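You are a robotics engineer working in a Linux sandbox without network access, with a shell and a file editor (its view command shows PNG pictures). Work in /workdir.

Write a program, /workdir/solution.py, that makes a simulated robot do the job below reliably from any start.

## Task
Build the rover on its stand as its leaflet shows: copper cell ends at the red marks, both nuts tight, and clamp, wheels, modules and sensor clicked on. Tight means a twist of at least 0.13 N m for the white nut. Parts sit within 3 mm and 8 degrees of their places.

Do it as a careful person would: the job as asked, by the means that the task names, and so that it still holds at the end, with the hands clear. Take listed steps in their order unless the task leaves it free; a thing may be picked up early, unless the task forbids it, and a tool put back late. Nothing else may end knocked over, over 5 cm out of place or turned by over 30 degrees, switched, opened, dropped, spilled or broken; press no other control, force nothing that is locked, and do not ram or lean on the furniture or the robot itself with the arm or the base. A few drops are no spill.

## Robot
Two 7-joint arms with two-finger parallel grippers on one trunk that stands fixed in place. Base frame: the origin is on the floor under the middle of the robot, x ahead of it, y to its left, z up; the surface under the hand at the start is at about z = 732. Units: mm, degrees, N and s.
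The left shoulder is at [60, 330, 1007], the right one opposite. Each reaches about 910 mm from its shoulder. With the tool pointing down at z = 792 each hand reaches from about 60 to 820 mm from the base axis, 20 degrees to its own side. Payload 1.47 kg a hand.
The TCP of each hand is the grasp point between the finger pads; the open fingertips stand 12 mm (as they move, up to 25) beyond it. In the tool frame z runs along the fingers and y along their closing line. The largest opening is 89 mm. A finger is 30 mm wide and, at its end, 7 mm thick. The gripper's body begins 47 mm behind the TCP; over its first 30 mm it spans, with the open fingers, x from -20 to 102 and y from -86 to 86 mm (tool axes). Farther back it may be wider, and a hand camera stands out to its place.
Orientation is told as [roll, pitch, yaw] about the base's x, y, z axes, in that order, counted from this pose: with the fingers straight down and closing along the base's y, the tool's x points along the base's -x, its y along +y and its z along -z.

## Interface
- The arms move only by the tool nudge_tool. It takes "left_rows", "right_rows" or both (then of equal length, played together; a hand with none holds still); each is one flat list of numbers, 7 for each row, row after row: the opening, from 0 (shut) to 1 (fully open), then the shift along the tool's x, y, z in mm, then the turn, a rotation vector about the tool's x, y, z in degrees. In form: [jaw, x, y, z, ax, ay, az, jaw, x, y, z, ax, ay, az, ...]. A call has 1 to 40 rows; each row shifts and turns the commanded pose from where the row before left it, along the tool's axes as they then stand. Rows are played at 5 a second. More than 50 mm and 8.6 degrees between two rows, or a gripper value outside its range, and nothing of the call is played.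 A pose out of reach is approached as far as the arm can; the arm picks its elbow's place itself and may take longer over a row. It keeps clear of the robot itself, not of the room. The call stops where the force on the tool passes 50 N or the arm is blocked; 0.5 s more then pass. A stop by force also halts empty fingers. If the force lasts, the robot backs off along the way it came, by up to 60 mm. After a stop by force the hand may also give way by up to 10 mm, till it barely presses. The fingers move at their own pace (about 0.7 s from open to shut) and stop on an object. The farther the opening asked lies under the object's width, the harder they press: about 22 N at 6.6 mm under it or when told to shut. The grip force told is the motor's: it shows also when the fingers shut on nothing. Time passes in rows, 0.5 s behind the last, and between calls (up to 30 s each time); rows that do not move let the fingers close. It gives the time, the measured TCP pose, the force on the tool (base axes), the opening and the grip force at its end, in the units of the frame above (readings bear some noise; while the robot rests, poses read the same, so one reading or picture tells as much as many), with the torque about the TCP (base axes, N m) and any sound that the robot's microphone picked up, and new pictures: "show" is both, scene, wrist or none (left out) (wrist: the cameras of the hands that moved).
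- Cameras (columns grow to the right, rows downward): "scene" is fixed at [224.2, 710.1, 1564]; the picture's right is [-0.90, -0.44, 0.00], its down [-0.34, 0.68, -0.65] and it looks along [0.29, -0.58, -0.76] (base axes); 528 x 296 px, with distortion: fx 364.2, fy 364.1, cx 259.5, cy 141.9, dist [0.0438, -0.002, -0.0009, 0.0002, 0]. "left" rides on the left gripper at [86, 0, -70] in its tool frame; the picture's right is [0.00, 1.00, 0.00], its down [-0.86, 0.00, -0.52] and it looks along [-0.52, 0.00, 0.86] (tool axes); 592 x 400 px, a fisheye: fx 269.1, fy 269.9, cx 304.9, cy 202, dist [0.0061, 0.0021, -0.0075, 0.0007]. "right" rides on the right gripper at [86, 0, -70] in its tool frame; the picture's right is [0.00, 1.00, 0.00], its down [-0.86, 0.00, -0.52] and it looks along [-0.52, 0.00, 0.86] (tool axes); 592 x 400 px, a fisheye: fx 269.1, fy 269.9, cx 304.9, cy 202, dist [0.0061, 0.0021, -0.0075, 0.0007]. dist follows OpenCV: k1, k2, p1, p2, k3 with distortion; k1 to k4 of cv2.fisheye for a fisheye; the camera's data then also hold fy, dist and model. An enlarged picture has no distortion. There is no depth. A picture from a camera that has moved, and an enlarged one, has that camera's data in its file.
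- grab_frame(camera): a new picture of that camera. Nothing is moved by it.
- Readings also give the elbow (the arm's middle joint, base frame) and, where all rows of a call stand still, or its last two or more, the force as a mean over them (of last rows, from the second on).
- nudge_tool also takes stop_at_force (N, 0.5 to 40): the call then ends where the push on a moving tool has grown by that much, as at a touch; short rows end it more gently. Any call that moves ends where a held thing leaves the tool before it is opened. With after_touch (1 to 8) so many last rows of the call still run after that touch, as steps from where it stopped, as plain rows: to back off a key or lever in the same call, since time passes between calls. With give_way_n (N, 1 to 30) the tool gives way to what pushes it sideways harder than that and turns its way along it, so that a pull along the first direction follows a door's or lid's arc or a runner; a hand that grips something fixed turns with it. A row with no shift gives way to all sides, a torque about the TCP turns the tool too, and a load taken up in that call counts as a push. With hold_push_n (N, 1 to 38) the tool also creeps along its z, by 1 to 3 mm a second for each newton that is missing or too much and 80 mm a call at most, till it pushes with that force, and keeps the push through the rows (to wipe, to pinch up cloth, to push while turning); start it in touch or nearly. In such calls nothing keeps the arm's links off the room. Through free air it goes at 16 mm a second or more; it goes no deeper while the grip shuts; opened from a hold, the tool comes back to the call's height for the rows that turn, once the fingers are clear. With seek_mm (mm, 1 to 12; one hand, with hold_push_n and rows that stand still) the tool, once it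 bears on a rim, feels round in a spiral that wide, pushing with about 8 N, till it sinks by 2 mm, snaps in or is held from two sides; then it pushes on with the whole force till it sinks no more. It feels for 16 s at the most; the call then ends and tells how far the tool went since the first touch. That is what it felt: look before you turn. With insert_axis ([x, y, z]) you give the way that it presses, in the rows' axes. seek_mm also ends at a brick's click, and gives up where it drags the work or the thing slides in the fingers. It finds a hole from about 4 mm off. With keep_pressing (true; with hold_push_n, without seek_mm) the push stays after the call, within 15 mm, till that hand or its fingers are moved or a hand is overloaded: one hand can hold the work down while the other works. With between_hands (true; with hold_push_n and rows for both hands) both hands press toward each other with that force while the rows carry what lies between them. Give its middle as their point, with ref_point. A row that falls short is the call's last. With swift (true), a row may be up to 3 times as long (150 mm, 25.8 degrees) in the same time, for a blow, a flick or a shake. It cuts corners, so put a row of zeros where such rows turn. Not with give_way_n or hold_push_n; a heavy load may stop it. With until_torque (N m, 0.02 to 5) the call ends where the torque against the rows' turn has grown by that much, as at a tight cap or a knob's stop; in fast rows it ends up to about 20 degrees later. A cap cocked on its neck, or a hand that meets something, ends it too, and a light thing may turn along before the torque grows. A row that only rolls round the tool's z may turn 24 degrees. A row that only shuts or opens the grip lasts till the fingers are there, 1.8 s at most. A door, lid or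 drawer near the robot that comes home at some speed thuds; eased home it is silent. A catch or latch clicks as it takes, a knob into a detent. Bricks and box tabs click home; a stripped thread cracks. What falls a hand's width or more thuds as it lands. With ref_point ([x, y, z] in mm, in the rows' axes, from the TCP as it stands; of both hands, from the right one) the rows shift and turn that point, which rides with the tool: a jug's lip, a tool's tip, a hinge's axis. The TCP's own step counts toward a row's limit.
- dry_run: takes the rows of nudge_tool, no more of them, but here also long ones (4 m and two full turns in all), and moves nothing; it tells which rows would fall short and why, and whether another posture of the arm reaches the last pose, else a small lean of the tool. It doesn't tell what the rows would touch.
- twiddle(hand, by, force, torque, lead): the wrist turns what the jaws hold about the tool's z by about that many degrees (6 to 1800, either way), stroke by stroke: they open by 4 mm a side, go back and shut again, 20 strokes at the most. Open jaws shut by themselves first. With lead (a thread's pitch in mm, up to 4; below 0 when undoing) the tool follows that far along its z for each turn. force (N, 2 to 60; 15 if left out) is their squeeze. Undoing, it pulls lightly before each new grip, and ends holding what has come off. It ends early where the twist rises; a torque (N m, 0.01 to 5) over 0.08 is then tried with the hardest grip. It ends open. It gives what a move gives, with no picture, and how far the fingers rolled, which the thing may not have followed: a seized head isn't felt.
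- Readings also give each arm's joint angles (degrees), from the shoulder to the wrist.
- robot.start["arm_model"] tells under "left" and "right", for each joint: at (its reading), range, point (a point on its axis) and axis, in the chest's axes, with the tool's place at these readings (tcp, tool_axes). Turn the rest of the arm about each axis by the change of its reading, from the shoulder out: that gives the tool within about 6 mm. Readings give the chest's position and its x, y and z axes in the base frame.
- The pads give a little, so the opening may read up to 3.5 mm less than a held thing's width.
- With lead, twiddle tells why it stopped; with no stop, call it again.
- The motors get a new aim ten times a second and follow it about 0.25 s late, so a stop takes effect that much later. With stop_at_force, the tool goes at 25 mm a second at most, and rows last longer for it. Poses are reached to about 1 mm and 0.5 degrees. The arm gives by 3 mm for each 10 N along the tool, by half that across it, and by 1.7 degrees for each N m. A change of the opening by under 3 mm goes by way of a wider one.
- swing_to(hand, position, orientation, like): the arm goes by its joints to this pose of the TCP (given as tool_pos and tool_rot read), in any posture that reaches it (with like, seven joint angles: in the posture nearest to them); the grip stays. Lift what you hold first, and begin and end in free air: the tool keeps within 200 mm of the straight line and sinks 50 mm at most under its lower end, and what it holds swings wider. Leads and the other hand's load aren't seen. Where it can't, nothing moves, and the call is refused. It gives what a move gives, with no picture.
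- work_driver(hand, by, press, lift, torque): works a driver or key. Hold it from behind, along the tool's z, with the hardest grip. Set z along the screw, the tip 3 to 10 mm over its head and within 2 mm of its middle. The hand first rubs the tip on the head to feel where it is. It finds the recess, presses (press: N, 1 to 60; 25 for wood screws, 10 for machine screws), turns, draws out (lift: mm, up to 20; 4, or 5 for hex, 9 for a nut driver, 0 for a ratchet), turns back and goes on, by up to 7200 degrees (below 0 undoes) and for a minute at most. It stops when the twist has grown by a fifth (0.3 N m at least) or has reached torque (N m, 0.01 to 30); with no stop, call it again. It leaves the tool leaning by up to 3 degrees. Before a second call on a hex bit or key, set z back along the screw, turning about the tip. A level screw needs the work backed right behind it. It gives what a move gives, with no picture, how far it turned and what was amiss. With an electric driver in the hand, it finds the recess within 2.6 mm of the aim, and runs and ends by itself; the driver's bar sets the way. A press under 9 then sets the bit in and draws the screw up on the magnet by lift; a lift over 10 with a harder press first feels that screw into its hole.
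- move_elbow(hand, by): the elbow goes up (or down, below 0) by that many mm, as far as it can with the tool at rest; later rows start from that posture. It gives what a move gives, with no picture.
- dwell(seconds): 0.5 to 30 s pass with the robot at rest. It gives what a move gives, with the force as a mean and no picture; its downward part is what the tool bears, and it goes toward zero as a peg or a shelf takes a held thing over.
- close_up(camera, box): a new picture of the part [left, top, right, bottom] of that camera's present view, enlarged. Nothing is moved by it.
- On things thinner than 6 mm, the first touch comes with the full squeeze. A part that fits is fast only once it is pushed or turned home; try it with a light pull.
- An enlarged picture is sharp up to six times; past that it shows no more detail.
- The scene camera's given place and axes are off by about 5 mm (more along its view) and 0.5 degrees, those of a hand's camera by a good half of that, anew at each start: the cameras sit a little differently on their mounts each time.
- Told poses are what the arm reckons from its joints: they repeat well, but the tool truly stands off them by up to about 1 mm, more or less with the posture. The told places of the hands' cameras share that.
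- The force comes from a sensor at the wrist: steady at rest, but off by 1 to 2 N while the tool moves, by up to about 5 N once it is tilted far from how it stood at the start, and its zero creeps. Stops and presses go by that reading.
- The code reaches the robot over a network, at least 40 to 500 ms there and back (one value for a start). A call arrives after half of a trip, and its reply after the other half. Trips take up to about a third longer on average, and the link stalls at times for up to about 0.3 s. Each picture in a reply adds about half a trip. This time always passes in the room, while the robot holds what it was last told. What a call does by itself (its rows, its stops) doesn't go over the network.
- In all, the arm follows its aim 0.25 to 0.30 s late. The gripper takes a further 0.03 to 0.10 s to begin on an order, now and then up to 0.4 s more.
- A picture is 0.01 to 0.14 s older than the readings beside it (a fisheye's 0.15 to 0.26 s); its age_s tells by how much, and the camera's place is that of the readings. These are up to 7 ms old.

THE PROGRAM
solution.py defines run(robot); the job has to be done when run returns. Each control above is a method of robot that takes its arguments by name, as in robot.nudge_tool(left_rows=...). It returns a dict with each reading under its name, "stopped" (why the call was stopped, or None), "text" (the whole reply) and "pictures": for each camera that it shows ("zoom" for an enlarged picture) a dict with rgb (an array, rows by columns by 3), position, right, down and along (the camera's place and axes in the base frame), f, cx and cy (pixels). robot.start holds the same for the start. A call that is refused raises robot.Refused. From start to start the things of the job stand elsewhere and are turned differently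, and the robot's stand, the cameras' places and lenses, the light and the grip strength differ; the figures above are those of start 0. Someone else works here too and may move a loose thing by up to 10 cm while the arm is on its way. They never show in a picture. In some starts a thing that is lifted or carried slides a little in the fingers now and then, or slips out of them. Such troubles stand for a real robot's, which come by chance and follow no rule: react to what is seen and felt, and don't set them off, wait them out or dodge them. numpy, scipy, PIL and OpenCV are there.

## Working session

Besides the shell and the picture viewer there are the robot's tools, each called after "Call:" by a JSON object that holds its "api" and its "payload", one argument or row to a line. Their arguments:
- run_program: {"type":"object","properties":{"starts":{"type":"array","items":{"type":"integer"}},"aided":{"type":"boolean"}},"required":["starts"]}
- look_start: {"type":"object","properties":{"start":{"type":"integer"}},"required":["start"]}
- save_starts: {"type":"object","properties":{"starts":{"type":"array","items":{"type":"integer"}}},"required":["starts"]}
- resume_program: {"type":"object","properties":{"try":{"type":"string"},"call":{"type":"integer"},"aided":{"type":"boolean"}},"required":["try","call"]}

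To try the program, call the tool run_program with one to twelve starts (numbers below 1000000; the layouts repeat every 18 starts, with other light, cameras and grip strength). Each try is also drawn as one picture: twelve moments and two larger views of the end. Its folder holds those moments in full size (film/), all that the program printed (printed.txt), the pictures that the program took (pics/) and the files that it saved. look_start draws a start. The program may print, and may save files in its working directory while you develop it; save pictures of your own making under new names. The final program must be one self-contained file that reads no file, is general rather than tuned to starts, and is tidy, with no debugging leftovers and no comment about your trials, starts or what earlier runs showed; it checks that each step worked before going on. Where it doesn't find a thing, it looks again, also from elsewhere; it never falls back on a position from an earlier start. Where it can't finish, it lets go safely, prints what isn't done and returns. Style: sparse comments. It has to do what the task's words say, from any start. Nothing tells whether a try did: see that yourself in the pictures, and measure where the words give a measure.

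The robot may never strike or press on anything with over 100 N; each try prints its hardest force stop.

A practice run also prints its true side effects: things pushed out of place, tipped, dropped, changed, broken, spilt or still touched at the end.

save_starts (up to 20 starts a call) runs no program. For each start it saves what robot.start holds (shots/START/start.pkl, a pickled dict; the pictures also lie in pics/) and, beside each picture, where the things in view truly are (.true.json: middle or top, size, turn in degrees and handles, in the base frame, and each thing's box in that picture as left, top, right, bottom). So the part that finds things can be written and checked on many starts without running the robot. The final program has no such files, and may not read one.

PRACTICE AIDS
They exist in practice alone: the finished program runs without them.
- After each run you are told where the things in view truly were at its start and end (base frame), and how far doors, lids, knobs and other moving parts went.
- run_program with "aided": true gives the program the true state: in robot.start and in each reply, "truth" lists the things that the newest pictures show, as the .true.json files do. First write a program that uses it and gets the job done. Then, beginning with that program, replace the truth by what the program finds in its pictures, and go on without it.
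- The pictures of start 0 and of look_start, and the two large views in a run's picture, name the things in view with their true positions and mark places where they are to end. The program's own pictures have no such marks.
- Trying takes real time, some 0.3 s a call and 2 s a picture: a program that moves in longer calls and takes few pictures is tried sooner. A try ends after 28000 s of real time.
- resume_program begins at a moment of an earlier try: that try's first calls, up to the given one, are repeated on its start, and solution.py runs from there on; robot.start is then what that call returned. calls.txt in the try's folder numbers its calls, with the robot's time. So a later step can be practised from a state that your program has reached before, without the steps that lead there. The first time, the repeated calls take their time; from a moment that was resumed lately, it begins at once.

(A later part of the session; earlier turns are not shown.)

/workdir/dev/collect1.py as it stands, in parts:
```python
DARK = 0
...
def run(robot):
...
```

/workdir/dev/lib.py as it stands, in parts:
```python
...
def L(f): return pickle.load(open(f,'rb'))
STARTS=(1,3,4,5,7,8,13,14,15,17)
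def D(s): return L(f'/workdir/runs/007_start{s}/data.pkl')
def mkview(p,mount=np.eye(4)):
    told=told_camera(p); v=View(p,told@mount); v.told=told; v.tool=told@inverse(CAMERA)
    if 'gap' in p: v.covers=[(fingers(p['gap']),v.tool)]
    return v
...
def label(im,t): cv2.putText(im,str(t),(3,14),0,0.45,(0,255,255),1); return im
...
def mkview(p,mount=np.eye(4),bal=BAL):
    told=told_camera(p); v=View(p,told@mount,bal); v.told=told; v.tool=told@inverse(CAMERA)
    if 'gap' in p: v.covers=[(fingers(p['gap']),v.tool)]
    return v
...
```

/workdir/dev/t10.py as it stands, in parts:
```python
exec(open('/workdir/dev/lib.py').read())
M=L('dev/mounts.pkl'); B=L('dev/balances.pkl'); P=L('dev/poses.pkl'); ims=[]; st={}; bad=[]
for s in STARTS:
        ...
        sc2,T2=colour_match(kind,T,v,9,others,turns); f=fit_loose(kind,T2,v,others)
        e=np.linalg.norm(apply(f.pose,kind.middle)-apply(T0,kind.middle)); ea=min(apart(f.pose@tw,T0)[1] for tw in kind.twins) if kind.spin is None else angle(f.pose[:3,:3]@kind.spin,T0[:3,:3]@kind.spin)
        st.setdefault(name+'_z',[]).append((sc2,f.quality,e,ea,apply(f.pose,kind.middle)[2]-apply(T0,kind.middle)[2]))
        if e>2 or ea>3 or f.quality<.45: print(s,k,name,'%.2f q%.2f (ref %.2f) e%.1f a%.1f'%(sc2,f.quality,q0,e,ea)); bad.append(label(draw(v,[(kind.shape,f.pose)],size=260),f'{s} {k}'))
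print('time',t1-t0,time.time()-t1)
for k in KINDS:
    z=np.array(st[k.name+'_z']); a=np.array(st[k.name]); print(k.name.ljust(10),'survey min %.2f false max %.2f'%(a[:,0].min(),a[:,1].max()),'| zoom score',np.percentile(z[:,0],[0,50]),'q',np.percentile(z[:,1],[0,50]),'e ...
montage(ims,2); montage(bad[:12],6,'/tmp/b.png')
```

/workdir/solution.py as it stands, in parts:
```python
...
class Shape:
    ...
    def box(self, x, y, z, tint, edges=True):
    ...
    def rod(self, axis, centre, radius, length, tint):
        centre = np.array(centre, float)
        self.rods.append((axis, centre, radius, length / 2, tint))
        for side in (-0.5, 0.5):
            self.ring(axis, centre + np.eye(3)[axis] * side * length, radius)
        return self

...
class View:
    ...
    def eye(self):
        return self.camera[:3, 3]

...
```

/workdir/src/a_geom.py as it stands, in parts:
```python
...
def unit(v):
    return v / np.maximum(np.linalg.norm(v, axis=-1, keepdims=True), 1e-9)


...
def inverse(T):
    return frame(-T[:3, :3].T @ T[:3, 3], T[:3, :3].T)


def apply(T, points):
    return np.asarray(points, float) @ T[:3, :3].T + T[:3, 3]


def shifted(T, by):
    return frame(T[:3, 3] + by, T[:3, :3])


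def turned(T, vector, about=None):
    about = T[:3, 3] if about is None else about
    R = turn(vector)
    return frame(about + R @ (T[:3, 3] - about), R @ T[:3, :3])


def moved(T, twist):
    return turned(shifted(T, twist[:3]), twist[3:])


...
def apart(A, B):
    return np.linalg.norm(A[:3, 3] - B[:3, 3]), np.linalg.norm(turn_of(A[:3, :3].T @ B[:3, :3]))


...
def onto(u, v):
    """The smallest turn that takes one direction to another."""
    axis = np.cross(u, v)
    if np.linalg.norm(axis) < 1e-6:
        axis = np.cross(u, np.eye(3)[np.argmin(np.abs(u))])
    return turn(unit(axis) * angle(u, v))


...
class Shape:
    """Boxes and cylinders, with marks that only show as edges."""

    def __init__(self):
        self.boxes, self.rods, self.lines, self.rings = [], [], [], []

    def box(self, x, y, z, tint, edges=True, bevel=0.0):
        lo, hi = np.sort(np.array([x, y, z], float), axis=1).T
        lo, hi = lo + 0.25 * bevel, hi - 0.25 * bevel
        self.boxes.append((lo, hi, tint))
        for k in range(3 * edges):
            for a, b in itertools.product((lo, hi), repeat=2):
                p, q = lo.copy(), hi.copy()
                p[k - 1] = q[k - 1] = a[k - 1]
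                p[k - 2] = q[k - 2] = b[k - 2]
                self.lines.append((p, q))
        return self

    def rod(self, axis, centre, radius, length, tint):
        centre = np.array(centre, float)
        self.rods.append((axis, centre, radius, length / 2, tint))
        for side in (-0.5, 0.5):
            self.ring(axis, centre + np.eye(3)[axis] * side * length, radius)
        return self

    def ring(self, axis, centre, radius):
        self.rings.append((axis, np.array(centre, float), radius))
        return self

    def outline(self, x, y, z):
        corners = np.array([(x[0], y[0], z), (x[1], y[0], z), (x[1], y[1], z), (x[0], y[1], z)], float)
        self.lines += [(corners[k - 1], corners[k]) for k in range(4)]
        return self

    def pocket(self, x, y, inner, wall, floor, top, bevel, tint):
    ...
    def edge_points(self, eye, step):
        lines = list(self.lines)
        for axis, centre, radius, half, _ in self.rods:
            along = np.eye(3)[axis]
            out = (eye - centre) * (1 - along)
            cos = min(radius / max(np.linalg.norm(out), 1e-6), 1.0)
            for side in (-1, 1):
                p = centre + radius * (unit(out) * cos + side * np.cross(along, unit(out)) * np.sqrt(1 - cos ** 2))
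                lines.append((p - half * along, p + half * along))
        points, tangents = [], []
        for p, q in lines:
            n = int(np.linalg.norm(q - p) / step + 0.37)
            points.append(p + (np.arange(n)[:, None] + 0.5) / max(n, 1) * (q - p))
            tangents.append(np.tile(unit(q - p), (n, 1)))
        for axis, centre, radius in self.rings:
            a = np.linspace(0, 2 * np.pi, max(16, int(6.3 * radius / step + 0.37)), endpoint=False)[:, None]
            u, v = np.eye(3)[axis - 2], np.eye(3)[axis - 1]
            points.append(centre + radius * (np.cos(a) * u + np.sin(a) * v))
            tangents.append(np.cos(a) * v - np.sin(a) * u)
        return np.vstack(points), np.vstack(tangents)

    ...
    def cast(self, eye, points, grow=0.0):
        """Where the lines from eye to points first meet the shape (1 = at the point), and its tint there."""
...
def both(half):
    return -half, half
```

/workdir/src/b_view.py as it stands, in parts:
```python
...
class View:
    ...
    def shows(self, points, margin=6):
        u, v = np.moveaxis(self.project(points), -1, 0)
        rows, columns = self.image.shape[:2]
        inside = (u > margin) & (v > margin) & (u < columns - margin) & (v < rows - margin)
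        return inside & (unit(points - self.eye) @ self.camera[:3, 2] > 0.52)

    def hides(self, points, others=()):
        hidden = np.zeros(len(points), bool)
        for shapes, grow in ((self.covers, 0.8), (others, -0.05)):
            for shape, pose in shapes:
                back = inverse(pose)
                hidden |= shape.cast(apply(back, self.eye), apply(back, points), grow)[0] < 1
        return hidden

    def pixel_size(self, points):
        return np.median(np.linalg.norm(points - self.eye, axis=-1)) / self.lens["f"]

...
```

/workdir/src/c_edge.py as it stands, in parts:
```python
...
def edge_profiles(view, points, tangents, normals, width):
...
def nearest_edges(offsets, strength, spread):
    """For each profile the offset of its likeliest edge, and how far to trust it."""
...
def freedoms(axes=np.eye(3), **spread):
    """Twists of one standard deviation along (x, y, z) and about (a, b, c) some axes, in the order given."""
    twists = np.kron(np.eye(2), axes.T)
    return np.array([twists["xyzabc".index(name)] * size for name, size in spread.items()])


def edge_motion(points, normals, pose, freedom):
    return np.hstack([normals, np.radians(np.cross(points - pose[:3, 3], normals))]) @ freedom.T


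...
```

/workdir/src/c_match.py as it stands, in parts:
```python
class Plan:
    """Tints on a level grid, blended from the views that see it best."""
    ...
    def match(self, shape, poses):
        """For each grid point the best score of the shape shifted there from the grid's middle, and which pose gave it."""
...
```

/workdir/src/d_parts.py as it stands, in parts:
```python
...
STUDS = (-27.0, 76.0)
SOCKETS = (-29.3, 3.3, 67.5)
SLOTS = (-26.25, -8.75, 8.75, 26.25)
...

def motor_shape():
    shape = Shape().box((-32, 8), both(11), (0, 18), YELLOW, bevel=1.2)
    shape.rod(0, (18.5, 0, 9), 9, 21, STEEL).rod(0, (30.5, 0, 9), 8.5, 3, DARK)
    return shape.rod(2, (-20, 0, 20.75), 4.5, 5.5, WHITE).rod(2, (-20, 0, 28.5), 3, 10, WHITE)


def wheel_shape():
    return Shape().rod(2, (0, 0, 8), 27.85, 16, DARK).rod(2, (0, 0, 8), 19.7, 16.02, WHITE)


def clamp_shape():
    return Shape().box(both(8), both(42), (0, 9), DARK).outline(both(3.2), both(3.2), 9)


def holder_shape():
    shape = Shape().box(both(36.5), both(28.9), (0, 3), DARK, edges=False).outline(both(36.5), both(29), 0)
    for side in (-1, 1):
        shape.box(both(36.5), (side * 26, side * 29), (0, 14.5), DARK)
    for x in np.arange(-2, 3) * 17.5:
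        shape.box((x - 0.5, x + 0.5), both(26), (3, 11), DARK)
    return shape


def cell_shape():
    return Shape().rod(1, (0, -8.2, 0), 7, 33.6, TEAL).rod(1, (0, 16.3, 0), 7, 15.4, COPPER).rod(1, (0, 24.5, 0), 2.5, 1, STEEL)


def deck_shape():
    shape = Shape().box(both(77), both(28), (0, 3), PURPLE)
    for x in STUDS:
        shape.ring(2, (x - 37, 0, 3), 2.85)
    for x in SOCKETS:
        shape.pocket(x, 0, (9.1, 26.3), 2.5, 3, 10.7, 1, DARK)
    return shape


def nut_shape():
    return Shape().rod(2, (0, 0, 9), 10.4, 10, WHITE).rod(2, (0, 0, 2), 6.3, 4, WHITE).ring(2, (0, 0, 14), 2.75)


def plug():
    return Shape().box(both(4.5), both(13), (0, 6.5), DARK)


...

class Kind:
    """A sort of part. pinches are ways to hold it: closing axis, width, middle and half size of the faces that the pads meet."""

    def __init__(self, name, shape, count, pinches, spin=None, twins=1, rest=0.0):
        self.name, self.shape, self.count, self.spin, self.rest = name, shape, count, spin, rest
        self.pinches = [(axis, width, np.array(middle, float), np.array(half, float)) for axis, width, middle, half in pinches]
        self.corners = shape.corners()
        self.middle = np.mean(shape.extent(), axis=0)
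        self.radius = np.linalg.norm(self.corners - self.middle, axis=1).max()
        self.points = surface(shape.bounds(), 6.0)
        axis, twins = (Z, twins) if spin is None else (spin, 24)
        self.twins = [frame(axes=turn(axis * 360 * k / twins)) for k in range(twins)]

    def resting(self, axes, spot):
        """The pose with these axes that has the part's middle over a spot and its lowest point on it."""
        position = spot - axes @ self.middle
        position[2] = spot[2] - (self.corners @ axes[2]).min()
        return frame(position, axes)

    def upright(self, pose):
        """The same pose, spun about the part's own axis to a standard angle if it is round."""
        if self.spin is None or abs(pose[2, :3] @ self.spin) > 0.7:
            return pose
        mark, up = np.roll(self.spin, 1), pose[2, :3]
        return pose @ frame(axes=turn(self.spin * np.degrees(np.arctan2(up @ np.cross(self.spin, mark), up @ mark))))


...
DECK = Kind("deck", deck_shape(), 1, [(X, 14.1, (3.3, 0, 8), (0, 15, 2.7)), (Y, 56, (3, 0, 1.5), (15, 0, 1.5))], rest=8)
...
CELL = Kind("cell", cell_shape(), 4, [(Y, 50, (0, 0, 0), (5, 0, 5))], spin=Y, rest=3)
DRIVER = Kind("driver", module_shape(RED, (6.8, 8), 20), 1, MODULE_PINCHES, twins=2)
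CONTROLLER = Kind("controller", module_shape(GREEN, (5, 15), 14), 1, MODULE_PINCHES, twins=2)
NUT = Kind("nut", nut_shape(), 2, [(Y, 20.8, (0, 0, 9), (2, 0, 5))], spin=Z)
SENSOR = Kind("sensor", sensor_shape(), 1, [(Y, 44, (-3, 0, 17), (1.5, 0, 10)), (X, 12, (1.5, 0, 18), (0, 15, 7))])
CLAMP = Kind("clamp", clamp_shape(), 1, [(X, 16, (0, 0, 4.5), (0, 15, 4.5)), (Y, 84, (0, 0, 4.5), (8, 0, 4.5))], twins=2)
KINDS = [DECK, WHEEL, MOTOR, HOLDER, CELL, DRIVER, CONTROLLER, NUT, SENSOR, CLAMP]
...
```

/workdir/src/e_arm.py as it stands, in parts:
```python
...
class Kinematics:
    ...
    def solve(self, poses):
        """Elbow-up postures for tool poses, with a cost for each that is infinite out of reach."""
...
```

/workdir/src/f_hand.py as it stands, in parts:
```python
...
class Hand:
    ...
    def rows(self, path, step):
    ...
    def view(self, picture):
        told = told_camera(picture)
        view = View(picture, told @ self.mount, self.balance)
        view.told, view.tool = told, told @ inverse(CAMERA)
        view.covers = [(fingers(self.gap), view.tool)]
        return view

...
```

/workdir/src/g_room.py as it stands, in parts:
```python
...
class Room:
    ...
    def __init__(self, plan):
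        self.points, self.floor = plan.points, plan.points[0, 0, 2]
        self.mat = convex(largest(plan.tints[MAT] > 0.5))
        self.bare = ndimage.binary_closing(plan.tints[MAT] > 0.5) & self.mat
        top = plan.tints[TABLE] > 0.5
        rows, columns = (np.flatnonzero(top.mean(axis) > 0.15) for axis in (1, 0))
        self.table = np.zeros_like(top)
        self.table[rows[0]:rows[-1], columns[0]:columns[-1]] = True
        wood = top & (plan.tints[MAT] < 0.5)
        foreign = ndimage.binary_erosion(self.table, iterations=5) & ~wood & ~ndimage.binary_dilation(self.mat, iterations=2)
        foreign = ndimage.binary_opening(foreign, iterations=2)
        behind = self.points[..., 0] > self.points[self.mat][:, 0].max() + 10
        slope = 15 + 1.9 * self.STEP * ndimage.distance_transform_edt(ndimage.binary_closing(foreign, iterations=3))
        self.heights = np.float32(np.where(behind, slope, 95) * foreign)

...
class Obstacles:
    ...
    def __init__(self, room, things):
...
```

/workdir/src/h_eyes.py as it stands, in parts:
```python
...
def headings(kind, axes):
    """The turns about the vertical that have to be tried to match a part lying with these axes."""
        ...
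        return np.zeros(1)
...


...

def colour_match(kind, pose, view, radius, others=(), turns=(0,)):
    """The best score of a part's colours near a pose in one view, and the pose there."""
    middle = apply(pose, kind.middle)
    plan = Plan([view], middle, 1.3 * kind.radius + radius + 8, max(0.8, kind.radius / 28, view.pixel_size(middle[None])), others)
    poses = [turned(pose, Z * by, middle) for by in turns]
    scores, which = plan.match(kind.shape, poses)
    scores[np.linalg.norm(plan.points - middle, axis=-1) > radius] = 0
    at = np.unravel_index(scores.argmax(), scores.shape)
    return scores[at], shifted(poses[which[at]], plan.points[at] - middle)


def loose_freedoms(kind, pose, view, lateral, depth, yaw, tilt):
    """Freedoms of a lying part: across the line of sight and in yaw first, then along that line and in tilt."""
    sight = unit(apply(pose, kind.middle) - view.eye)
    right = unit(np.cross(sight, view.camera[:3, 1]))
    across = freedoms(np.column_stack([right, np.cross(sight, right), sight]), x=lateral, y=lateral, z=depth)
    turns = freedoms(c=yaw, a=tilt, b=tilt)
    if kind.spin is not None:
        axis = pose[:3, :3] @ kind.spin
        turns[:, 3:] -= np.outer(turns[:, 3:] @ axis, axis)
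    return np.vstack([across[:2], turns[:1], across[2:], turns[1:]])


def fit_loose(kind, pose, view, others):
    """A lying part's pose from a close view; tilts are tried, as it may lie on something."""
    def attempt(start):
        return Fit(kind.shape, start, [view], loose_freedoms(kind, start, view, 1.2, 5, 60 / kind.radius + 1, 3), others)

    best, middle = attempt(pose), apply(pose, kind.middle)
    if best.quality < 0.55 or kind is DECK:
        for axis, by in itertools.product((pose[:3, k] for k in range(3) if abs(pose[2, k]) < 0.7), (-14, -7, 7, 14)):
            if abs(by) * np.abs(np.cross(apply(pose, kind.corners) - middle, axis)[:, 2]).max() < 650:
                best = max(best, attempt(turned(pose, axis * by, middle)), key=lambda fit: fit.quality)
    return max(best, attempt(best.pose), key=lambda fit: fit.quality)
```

View /tmp/c.png

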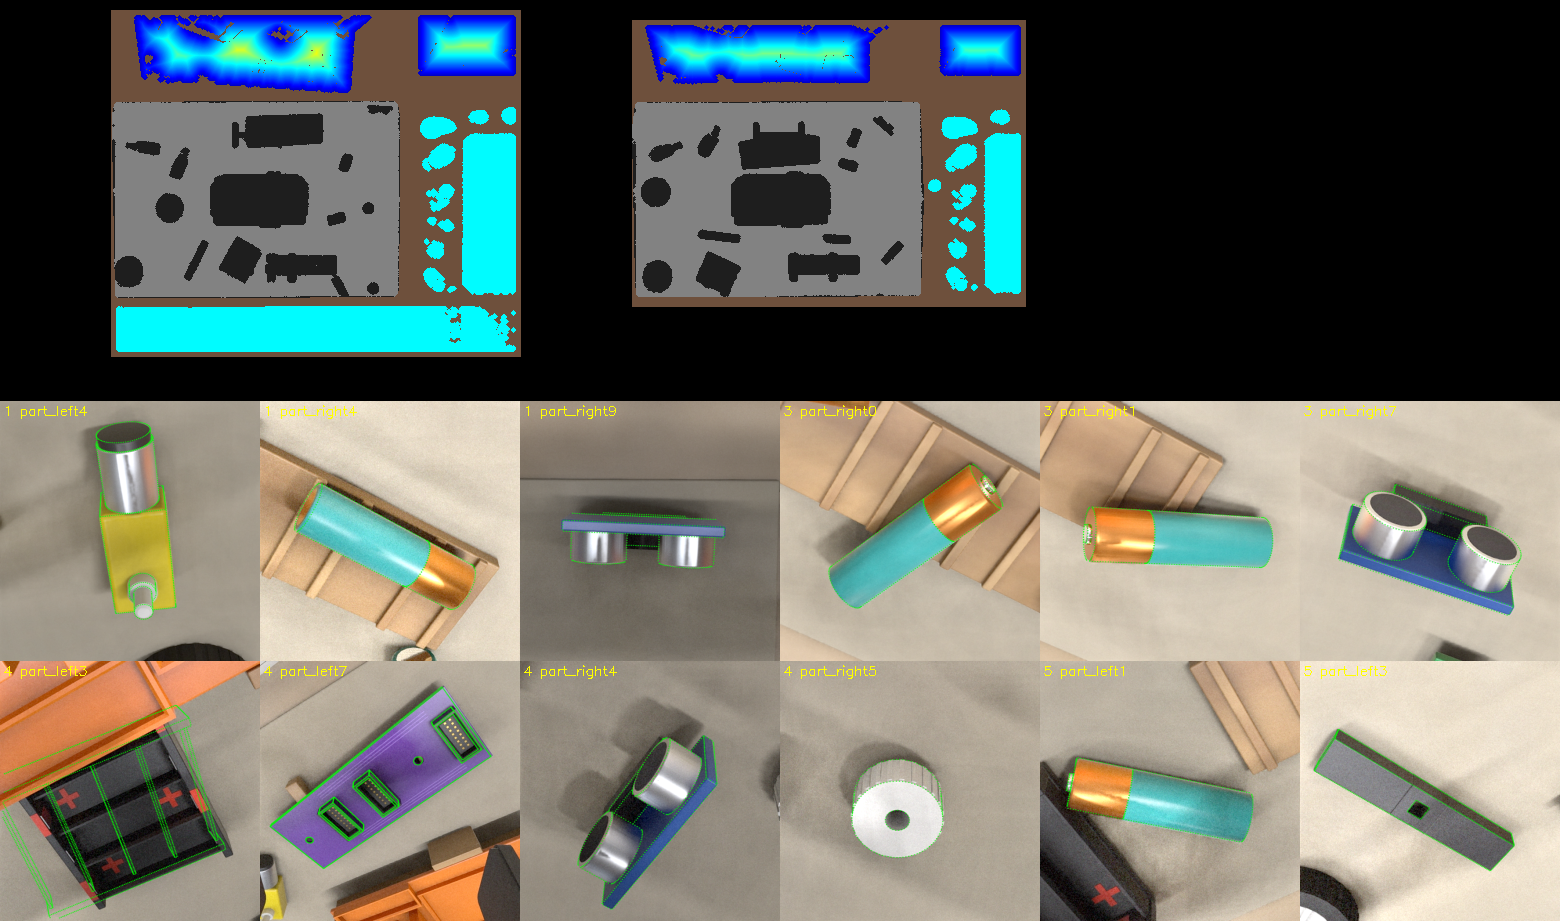

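```bash
cd /workdir && cat > dev/d5.py <<'EOF'
exec(open('/workdir/dev/lib.py').read())
M=L('dev/mounts.pkl'); B=L('dev/balances.pkl'); P=L('dev/poses.pkl')
def fitdims(make,d,views,pose,fixed=(),spreads=(.6,.45,.35,.25,.2,.2),slack=.3):
    d=dict(d); keys=[k for k in d if k not in fixed]; nv=len(views); per=np.zeros((nv,3)); nd=len(keys); d0=dict(d); cams=[v.camera for v in views]
    for sp in spreads:
        N=nd+6+3*nv; H=np.zeros((N,N)); g=np.zeros(N); s=make(**d); sd=[make(**{**d,k:d[k]+1e-5}) for k in keys]
        for i,v in enumerate(views):
            v.camera=shifted(cams[i],per[i]); eye=apply(inverse(pose),v.eye); loc,tan=s.edge_points(eye,.613)
            Pt=apply(pose,loc); T=tan@pose[:3,:3].T; Mn=np.cross(T,unit(Pt-v.eye))
            k=v.shows(Pt)&(np.linalg.norm(Mn,axis=1)>.3)&(s.cast(eye,loc,-.04)[0]>1)&~v.hides(Pt); Pt,T,Mn=Pt[k],T[k],unit(Mn[k])
            r,w=nearest_edges(*edge_profiles(v,Pt,T,Mn,2.5*sp+.3),sp); J=np.zeros((len(Pt),N))
            for j,x in enumerate(sd): J[:,j]=(((x.edge_points(eye,.613)[0]-loc)[k]@pose[:3,:3].T)*Mn).sum(1)/1e-5
            J[:,nd:nd+6]=edge_motion(Pt,Mn,pose,np.eye(6)); J[:,nd+6+3*i:nd+9+3*i]=-Mn
            W=w/.5**2; H+=J.T@(J*W[:,None]); g+=J.T@(W*r)
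        sig=np.r_[[.5]*nd,3,3,3,1,1,1,[slack]*3*nv]; cur=np.r_[[d[k]-d0[k] for k in keys],np.zeros(6),per.ravel()]
        x=np.linalg.solve(H+np.diag(sig**-2.),g-cur/sig**2)
        for j,k in enumerate(keys): d[k]+=x[j]
        pose=moved(pose,x[nd:nd+6]); per+=x[nd+6:].reshape(-1,3)
    return d,pose
def motor(x0,x1,gw,z0,z1,cr,cz,cl,capr,cape,sx,br,bh,sr,sh):
    s=Shape().box((x0,x1),both(gw),(z0,z1),0).rod(0,((x1+cl)/2,0,cz),cr,cl-x1,0).rod(0,((cl+cape)/2,0,cz),capr,cape-cl,0)
    return s.rod(2,(sx,0,(z1+bh)/2),br,bh-z1,0).rod(2,(sx,0,(bh+sh)/2),sr,sh-bh,0)
def wheel(r,h,ri): return Shape().rod(2,(0,0,h/2),r,h,0).ring(2,(0,0,h),ri)
def clamp(l,w,h,hole): return Shape().box(both(w),both(l),(0,h),0).outline(both(hole),both(hole),h)
def holder(l,w,h,wi,fl,dh,dt,pitch,st,so):
    s=Shape().box(both(so),both(wi),(0,fl),0,edges=False)
    for k in (-1,1): s.box(both(l),(k*wi,k*w),(0,h),0).box((k*st,k*so),both(wi),(0,dh),0)
    for k in (-1,0,1): s.box((k*pitch-dt,k*pitch+dt),both(wi),(fl,dh),0)
    return s
def cell(r,y0,yc,y1,nr,y2): return Shape().rod(1,(0,(y0+yc)/2,0),r,yc-y0,0).rod(1,(0,(yc+y1)/2,0),r,y1-yc,0).rod(1,(0,(y1+y2)/2,0),nr,y2-y1,0)
def deck(l,w,t,h0,h1,hr,a,b,c,sl,sw,sh,bev):
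    s=Shape().box(both(l),both(w),(0,t),0).ring(2,(h0,0,t),hr).ring(2,(h1,0,t),hr)
    for x in (a,b,c): s.pocket(x,0,(sw-5,sl-5),2.5,t,sh,bev,0)
    return s
def nut(r,h,nh,hr): return Shape().rod(2,(0,0,(h+nh)/2),r,h-nh,0).ring(2,(0,0,h),hr)
def module(w,l,z0,z1,cw,cl,h): return plug().box(both(w),both(l),(z0,z1),0).box(both(cw),both(cl),(z1,h),0)
def sensor(x0,x1,l,z0,h,px0,px1,pl,ey,ez,er,ex):
    s=Shape().box((x0,x1),both(l),(z0,h),0).box((px0,px1),both(pl),(0,z0),0)
    for k in (-1,1): s.rod(0,((x1+ex)/2,k*ey,ez),er,ex-x1,0)
    return s
J=dict(motor=(motor,dict(x0=-31.7,x1=7.7,gw=10.7,z0=.3,z1=17.7,cr=9,cz=9,cl=29,capr=8.5,cape=32,sx=-20,br=4.5,bh=23.5,sr=3,sh=33.5),('cz','cape')),
 wheel=(wheel,dict(r=27.85,h=16,ri=19.7),('h',)),clamp=(clamp,dict(l=42,w=8,h=9,hole=3.2),()),
 holder=(holder,dict(l=37,w=29,h=14.5,wi=26,fl=3,dh=11,dt=.5,pitch=17.5,st=34.5,so=35.6),()),cell=(cell,dict(r=7,y0=-25,yc=8.6,y1=24,nr=2.5,y2=25),('y0',)),
 deck=(deck,dict(l=77,w=28,t=3,h0=-64,h1=39,hr=2.85,a=-29.3,b=3.3,c=67.5,sl=31.3,sw=14.1,sh=10.7,bev=1),('t',)),nut=(nut,dict(r=10.3,h=14,nh=4,hr=2.75),('h',)),
 driver=(module,dict(w=9.5,l=18,z0=6.5,z1=9.5,cw=6.8,cl=8,h=20),('z1',)),controller=(module,dict(w=9.5,l=18,z0=6.5,z1=9.5,cw=5,cl=15,h=14),('z1',)),
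 sensor=(sensor,dict(x0=-4.5,x1=-1.5,l=22,z0=6.5,h=28,px0=-4.5,px1=4.5,pl=13,ey=12.6,ez=18,er=8,ex=7.5),('x0','h')))
R={}
for s in STARTS:
    d=D(s)
    for (s2,k),(name,T0,q0) in P.items():
        if s2!=s or q0<{'motor':.5,'holder':.55,'deck':.5}.get(name,.63): continue
        vs=[mkview(d[k+j],M[s,d[k+j]['hand']][0],B[s,d[k+j]['hand']]) for j in ('_0','_1')]
        dd,T=fitdims(*J[name][:2],vs,T0,J[name][2]); R.setdefault(name,[]).append(list(dd.values())+[T[2,3]-M[s,d[k+'_0']['hand']][1][2,3]])
for name,r in R.items():
    r=np.array(r); print(name,len(r),' '.join('%s=%.2f(%.2f)'%(k,m,sd) for k,m,sd in zip(list(J[name][1])+['Z'],np.median(r,0),r.std(0))))
EOF
python dev/d5.py
```

```text
wheel 20 r=27.93(0.06) h=16.00(0.00) ri=19.93(0.04) Z=-26.09(0.35)
clamp 10 l=41.89(0.08) w=7.90(0.04) h=8.63(0.08) hole=3.20(0.03) Z=-25.73(0.35)
holder 10 l=36.85(0.08) w=28.86(0.06) h=14.13(0.39) wi=25.88(0.05) fl=2.49(0.64) dh=10.95(0.43) dt=0.46(0.14) pitch=17.55(0.05) st=34.58(0.20) so=35.47(0.13) Z=-25.95(0.44)
motor 18 x0=-31.78(0.20) x1=8.01(0.13) gw=10.85(0.12) z0=0.76(0.31) z1=17.12(0.20) cr=9.04(0.04) cz=9.00(0.00) cl=29.10(0.12) capr=8.42(0.05) cape=32.00(0.00) sx=-19.87(0.15) br=4.97(0.03) bh=23.51(0.15) sr=2.98(0.03) sh=32.99(0.29) Z=-26.45(0.41)
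cell 32 r=7.10(0.03) y0=-25.00(0.00) yc=8.75(0.13) y1=23.66(0.14) nr=2.53(0.05) y2=24.92(0.13) Z=-15.19(2.69)
nut 19 r=10.50(0.04) h=14.00(0.00) nh=3.88(0.07) hr=2.75(0.01) Z=-25.76(0.65)
driver 9 w=9.37(0.07) l=17.92(0.07) z0=6.30(0.07) z1=9.50(0.00) cw=6.93(0.03) cl=7.96(0.03) h=20.41(0.06) Z=-26.13(0.41)
controller 9 w=9.40(0.07) l=17.89(0.04) z0=6.29(0.09) z1=9.50(0.00) cw=4.89(0.04) cl=14.90(0.04) h=14.04(0.07) Z=-26.41(0.42)
deck 9 l=76.93(0.13) w=27.92(0.06) t=3.00(0.00) h0=-63.93(0.12) h1=39.06(0.11) hr=2.97(0.09) a=-29.20(0.08) b=3.27(0.09) c=67.65(0.24) sl=31.57(0.06) sw=14.16(0.05) sh=10.47(0.31) bev=1.07(0.03) Z=-16.71(1.70)
sensor 7 x0=-4.50(0.00) x1=-1.91(0.16) l=21.87(0.07) z0=6.21(0.21) h=28.00(0.00) px0=-4.50(0.26) px1=5.40(0.41) pl=13.00(0.09) ey=12.51(0.04) ez=17.84(0.22) er=7.96(0.06) ex=7.08(0.20) Z=-25.88(0.57)
```

```bash
cd /workdir && python - <<'EOF'
s=open('src/a_geom.py').read()
a=s.index('    def __init__(self):\n        self.boxes'); b=s.index('    def rod(')
s=s[:a]+'''    def __init__(self):
        self.boxes, self.rods, self.lines, self.rings, self.fillets = [], [], [], [], []

    def box(self, x, y, z, tint, edges=True, fillet=0.0):
        lo, hi = np.sort(np.array([x, y, z], float), axis=1).T
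        self.boxes.append((lo + 0.3 * fillet, hi - 0.3 * fillet, tint))
        lo, hi = lo + fillet, hi - fillet
        for k in range(3 * edges):
            for a, b in itertools.product((lo, hi), repeat=2):
                p, q = lo.copy(), hi.copy()
                p[k - 1] = q[k - 1] = a[k - 1]
                p[k - 2] = q[k - 2] = b[k - 2]
                if fillet:
                    self.fillets.append((k, (p + q) / 2, fillet, (q - p)[k] / 2, tint))
                else:
                    self.lines.append((p, q))
        return self

'''+s[b:]
s=s.replace('''        for axis, centre, radius, half, _ in self.rods:
            along = np.eye(3)[axis]''','''        for axis, centre, radius, half, _ in self.rods + self.fillets:
            along = np.eye(3)[axis]''')
open('src/a_geom.py','w').write(s)
s=open('src/d_parts.py').read()
a=s.index('def motor_shape'); b=s.index('class Kind')
s=s[:a]+'''def motor_shape():
    shape = Shape().box((-32, 8.2), both(11.05), (0, 18), YELLOW, fillet=1.8)
    shape.rod(0, (18.4, 0, 9), 9, 21.4, STEEL).rod(0, (30.55, 0, 9), 8.45, 2.9, DARK)
    return shape.rod(2, (-20, 0, 20.5), 5, 6, WHITE).rod(2, (-20, 0, 28.3), 3, 9.6, WHITE)


def wheel_shape():
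    return Shape().rod(2, (0, 0, 8), 27.93, 16, DARK).rod(2, (0, 0, 8), 19.93, 16.02, WHITE)


def clamp_shape():
    return Shape().box(both(7.9), both(41.9), (0.15, 8.85), DARK).outline(both(3.2), both(3.2), 8.85)


def holder_shape():
    shape = Shape().box(both(35.4), both(26), (0, 2.7), DARK, edges=False)
    for side in (-1, 1):
        shape.box(both(36.85), (side * 25.9, side * 28.87), (0.1, 14.3), DARK)
    for x in np.arange(-2, 3) * 17.5:
        shape.box((x - 0.45, x + 0.45), both(25.9), (2.7 * (abs(x) < 30), 11), DARK)
    return shape


def cell_shape():
    return Shape().rod(1, (0, -8.1, 0), 7.08, 33.7, TEAL).rod(1, (0, 16.2, 0), 7.08, 14.9, COPPER).rod(1, (0, 24.3, 0), 2.5, 1.3, STEEL)


def deck_shape():
    shape = Shape().box(both(76.93), both(27.92), (0, 3), PURPLE)
    for x in STUDS:
        shape.ring(2, (x - 37, 0, 3), 2.95)
    for x in SOCKETS:
        shape.pocket(x, 0, (9.15, 26.55), 2.5, 3, 10.5, 1.05, DARK)
    return shape


def nut_shape():
    return Shape().rod(2, (0, 0, 8.95), 10.5, 10.1, WHITE).rod(2, (0, 0, 2), 6.3, 4, WHITE).ring(2, (0, 0, 14), 2.75)


def plug():
    return Shape().box(both(4.4), both(13), (0, 6.3), DARK)


def module_shape(tint, top, height):
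    return plug().box(both(9.4), both(17.9), (6.2, 9.4), tint).box(both(top[0]), both(top[1]), (9.4, height), DARK)


def sensor_shape():
    shape = plug().box((-5.3, -2.6), both(21.9), (6.2, 28), BLUE)
    return shape.rod(0, (1.85, -12.5, 17.85), 8, 8.9, STEEL).rod(0, (1.85, 12.5, 17.85), 8, 8.9, STEEL)


'''+s[b:]
s=s.replace('SOCKETS = (-29.3, 3.3, 67.5)','SOCKETS = (-29.2, 3.3, 67.6)').replace('(6.8, 8), 20)','(6.93, 7.95), 20.3)').replace('(5, 15), 14)','(4.9, 14.9), 13.95)')
s=s.replace('(Y, 44, (-3, 0, 17)','(Y, 44, (-4, 0, 17)').replace('(X, 12, (1.5, 0, 18)','(X, 11.7, (0.5, 0, 18)').replace('20.8','21').replace('55.7','55.9')
open('src/d_parts.py','w').write(s)
s=open('dev/lib.py').read()
import re
s=re.sub(r'SH=dict\(.*\n','SH={k.name:k.shape for k in KINDS}; KD={k.name:k for k in KINDS}\n',s)
open('dev/lib.py','w').write(s)
s=open('src/g_room.py').read()
s=s.replace('''        rows, columns = (np.flatnonzero(top.mean(axis) > 0.15) for axis in (1, 0))
        self.table = np.zeros_like(top)
        self.table[rows[0]:rows[-1], columns[0]:columns[-1]] = True
''','''        runs = [ndimage.label(top.mean(axis) > 0.15)[0] for axis in (1, 0)]
        self.table = np.outer(*(run == run[len(run) // 2] for run in runs))
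''')
open('src/g_room.py','w').write(s)
s=open('src/h_eyes.py').read()
a=s.index('def colour_match'); b=s.index('def loose_freedoms')
s=s[:a]+'''def colour_match(kind, pose, view, radius, others, turns=(0,)):
    """For each turn, the best score of a part's colours near a pose in one view, and the pose there."""
    middle = apply(pose, kind.middle)
    plan = Plan([view], middle, 1.3 * kind.radius + radius + 8, max(0.8, kind.radius / 24, view.pixel_size(middle[None])), others)
    near, found = np.linalg.norm(plan.points - middle, axis=-1) <= radius, []
    for by in turns:
        start = turned(pose, Z * by, middle)
        scores = plan.match(kind.shape, [start])[0] * near
        at = np.unravel_index(scores.argmax(), scores.shape)
        found.append((float(scores[at]), shifted(start, plan.points[at] - middle)))
    return found


'''+s[b:]
a=s.index('def fit_loose')
s=s[:a]+'''def fit_near(kind, pose, view, others):
    return Fit(kind.shape, pose, [view], loose_freedoms(kind, pose, view, 1.2, 4, 90 / kind.radius + 1, 3), others)


def fit_loose(kind, pose, view, others):
    """A lying part's colour score and fit in a close view. Turns and tilts are tried, as it may lie on something."""
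    turns = headings(kind, pose[:3, :3])
    found = colour_match(kind, pose, view, 11, others, turns)
    scores = np.array([score for score, _ in found])
    peaks = [k for k in np.argsort(-scores) if scores[k] >= max(scores[k - 1], scores[(k + 1) % len(scores)], 0.8 * scores.max())]
    best = max((fit_near(kind, found[k][1], view, others) for k in peaks[:3]), key=lambda fit: fit.quality)
    if best.quality < 0.55 or kind is DECK:
        start, middle = best.pose, apply(best.pose, kind.middle)
        for axis, by in itertools.product((start[:3, k] for k in range(3) if abs(start[2, k]) < 0.7), (-14, -7, 7, 14)):
            if abs(by) * np.abs(np.cross(apply(start, kind.corners) - middle, axis)[:, 2]).max() < 650:
                best = max(best, fit_near(kind, turned(start, axis * by, middle), view, others), key=lambda fit: fit.quality)
    return scores.max(), max(best, fit_near(kind, best.pose, view, others), key=lambda fit: fit.quality)


def laid_flat(kind, fit, view, others, floor):
    """The fit again with the part flat on the table, if the picture bears that out."""
    pose, middle = fit.pose, apply(fit.pose, kind.middle)
    if kind.spin is not None and abs(pose[2, :3] @ kind.spin) < 0.7:
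        axis = pose[:3, :3] @ kind.spin
        axes = onto(axis, unit(axis * (1, 1, 0))) @ pose[:3, :3]
    else:
        axes = onto(pose[:3, :3] @ np.round(pose[2, :3]), Z) @ pose[:3, :3]
    flat = kind.resting(axes, np.r_[middle[:2], floor])
    rise = apply(flat, kind.middle)[2] - middle[2]
    if abs(rise) > 2.8 or apart(flat, pose)[1] > 4:
        return fit
    flat = shifted(flat, (view.eye - middle) * (1, 1, 0) * rise / (view.eye - middle)[2])
    free = freedoms(x=1, y=1, z=0.12, a=0.15, b=0.15, c=1 if len(headings(kind, axes)) > 1 else 1e-3)
    again = Fit(kind.shape, flat, [view], free, others, search=False)
    return again if again.quality > fit.quality - 0.06 else fit
'''
open('src/h_eyes.py','w').write(s)
s=open('dev/t10.py').read()
a=s.index("        turns=(0,)"); b=s.index("        e=np.linalg")
s=s[:a]+"        sc2,f=fit_loose(kind,T,v,others); f1=laid_flat(kind,f,v,others,M[s,p['hand']][1][2,3]-26)\n"+s[b:]
s=s.replace("apply(T0,kind.middle)[2]))","apply(T0,kind.middle)[2],f1 is not f))").replace("'dz %.2f'%z[:,4].mean()","'dz %.2f flat %.2f'%(z[:,4].mean(),z[:,5].mean())").replace('e>2 or ea>3','e>2.5 or ea>4')
open('dev/t10.py','w').write(s)
EOF
python dev/t3.py >/dev/null; python dev/t10.py
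```

```text
1 part_left4 motor 0.84 q0.72 (ref 0.57) e2.9 a1.1
3 part_right1 cell 0.88 q0.79 (ref 0.42) e2.6 a12.2
5 part_left1 cell 0.96 q0.85 (ref 0.64) e1.7 a179.5
5 part_left7 deck 0.81 q0.62 (ref 0.56) e1.6 a6.6
7 part_left6 deck 0.79 q0.68 (ref 0.71) e2.7 a1.3
8 part_right0 cell 0.92 q0.76 (ref 0.58) e0.9 a179.8
13 part_left4 deck 0.81 q0.74 (ref 0.25) e2.6 a18.9
13 part_left5 motor 0.84 q0.64 (ref 0.52) e3.6 a1.2
15 part_right8 controller 0.49 q0.54 (ref 0.67) e10.0 a3.2
17 part_left3 clamp 0.44 q0.00 (ref 0.90) e197.7 a46.7
17 part_right8 deck 0.80 q0.70 (ref 0.56) e2.5 a1.4
time 3.758586883544922 3.193819522857666
deck       survey min 0.76 false max 0.54 | zoom score [0.76 0.79] q [0.52 0.69] err [1.72 2.63] ang [1.38 7.82] dz -0.64 flat 0.00
wheel      survey min 0.79 false max 0.45 | zoom score [0.85 0.94] q [0.84 0.87] err [0.32 0.7 ] ang [0.3  0.44] dz -0.13 flat 1.00
motor      survey min 0.61 false max 0.61 | zoom score [0.79 0.84] q [0.61 0.68] err [1.07 1.93] ang [0.69 1.19] dz -0.93 flat 0.95
holder     survey min 0.76 false max 0.59 | zoom score [0.81 0.92] q [0.73 0.78] err [0.34 0.67] ang [0.29 0.53] dz -0.15 flat 1.00
cell       survey min 0.71 false max 0.61 | zoom score [0.73 0.84] q [0.66 0.76] err [0.76 1.72] ang [0.46 1.47] dz -0.20 flat 0.40
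driver     survey min 0.68 false max 0.47 | zoom score [0.82 0.86] q [0.78 0.81] err [0.56 1.43] ang [0.35 1.4 ] dz 0.27 flat 1.00
controller survey min 0.50 false max 0.36 | zoom score [0.49 0.87] q [0.54 0.84] err [0.67 2.64] ang [0.55 2.88] dz -0.84 flat 0.90
nut        survey min 0.89 false max 0.79 | zoom score [0.82 0.85] q [0.85 0.87] err [0.4  1.28] ang [0.38 0.98] dz 0.43 flat 0.95
sensor     survey min 0.66 false max 0.65 | zoom score [0.76 0.84] q [0.66 0.76] err [0.73 1.95] ang [0.8  1.39] dz -0.28 flat 0.90
clamp      survey min 0.69 false max 0.78 | zoom score [0.44 0.94] q [0.   0.89] err [ 0.81 21.22] ang [0.58 5.49] dz -0.16 flat 1.00
```

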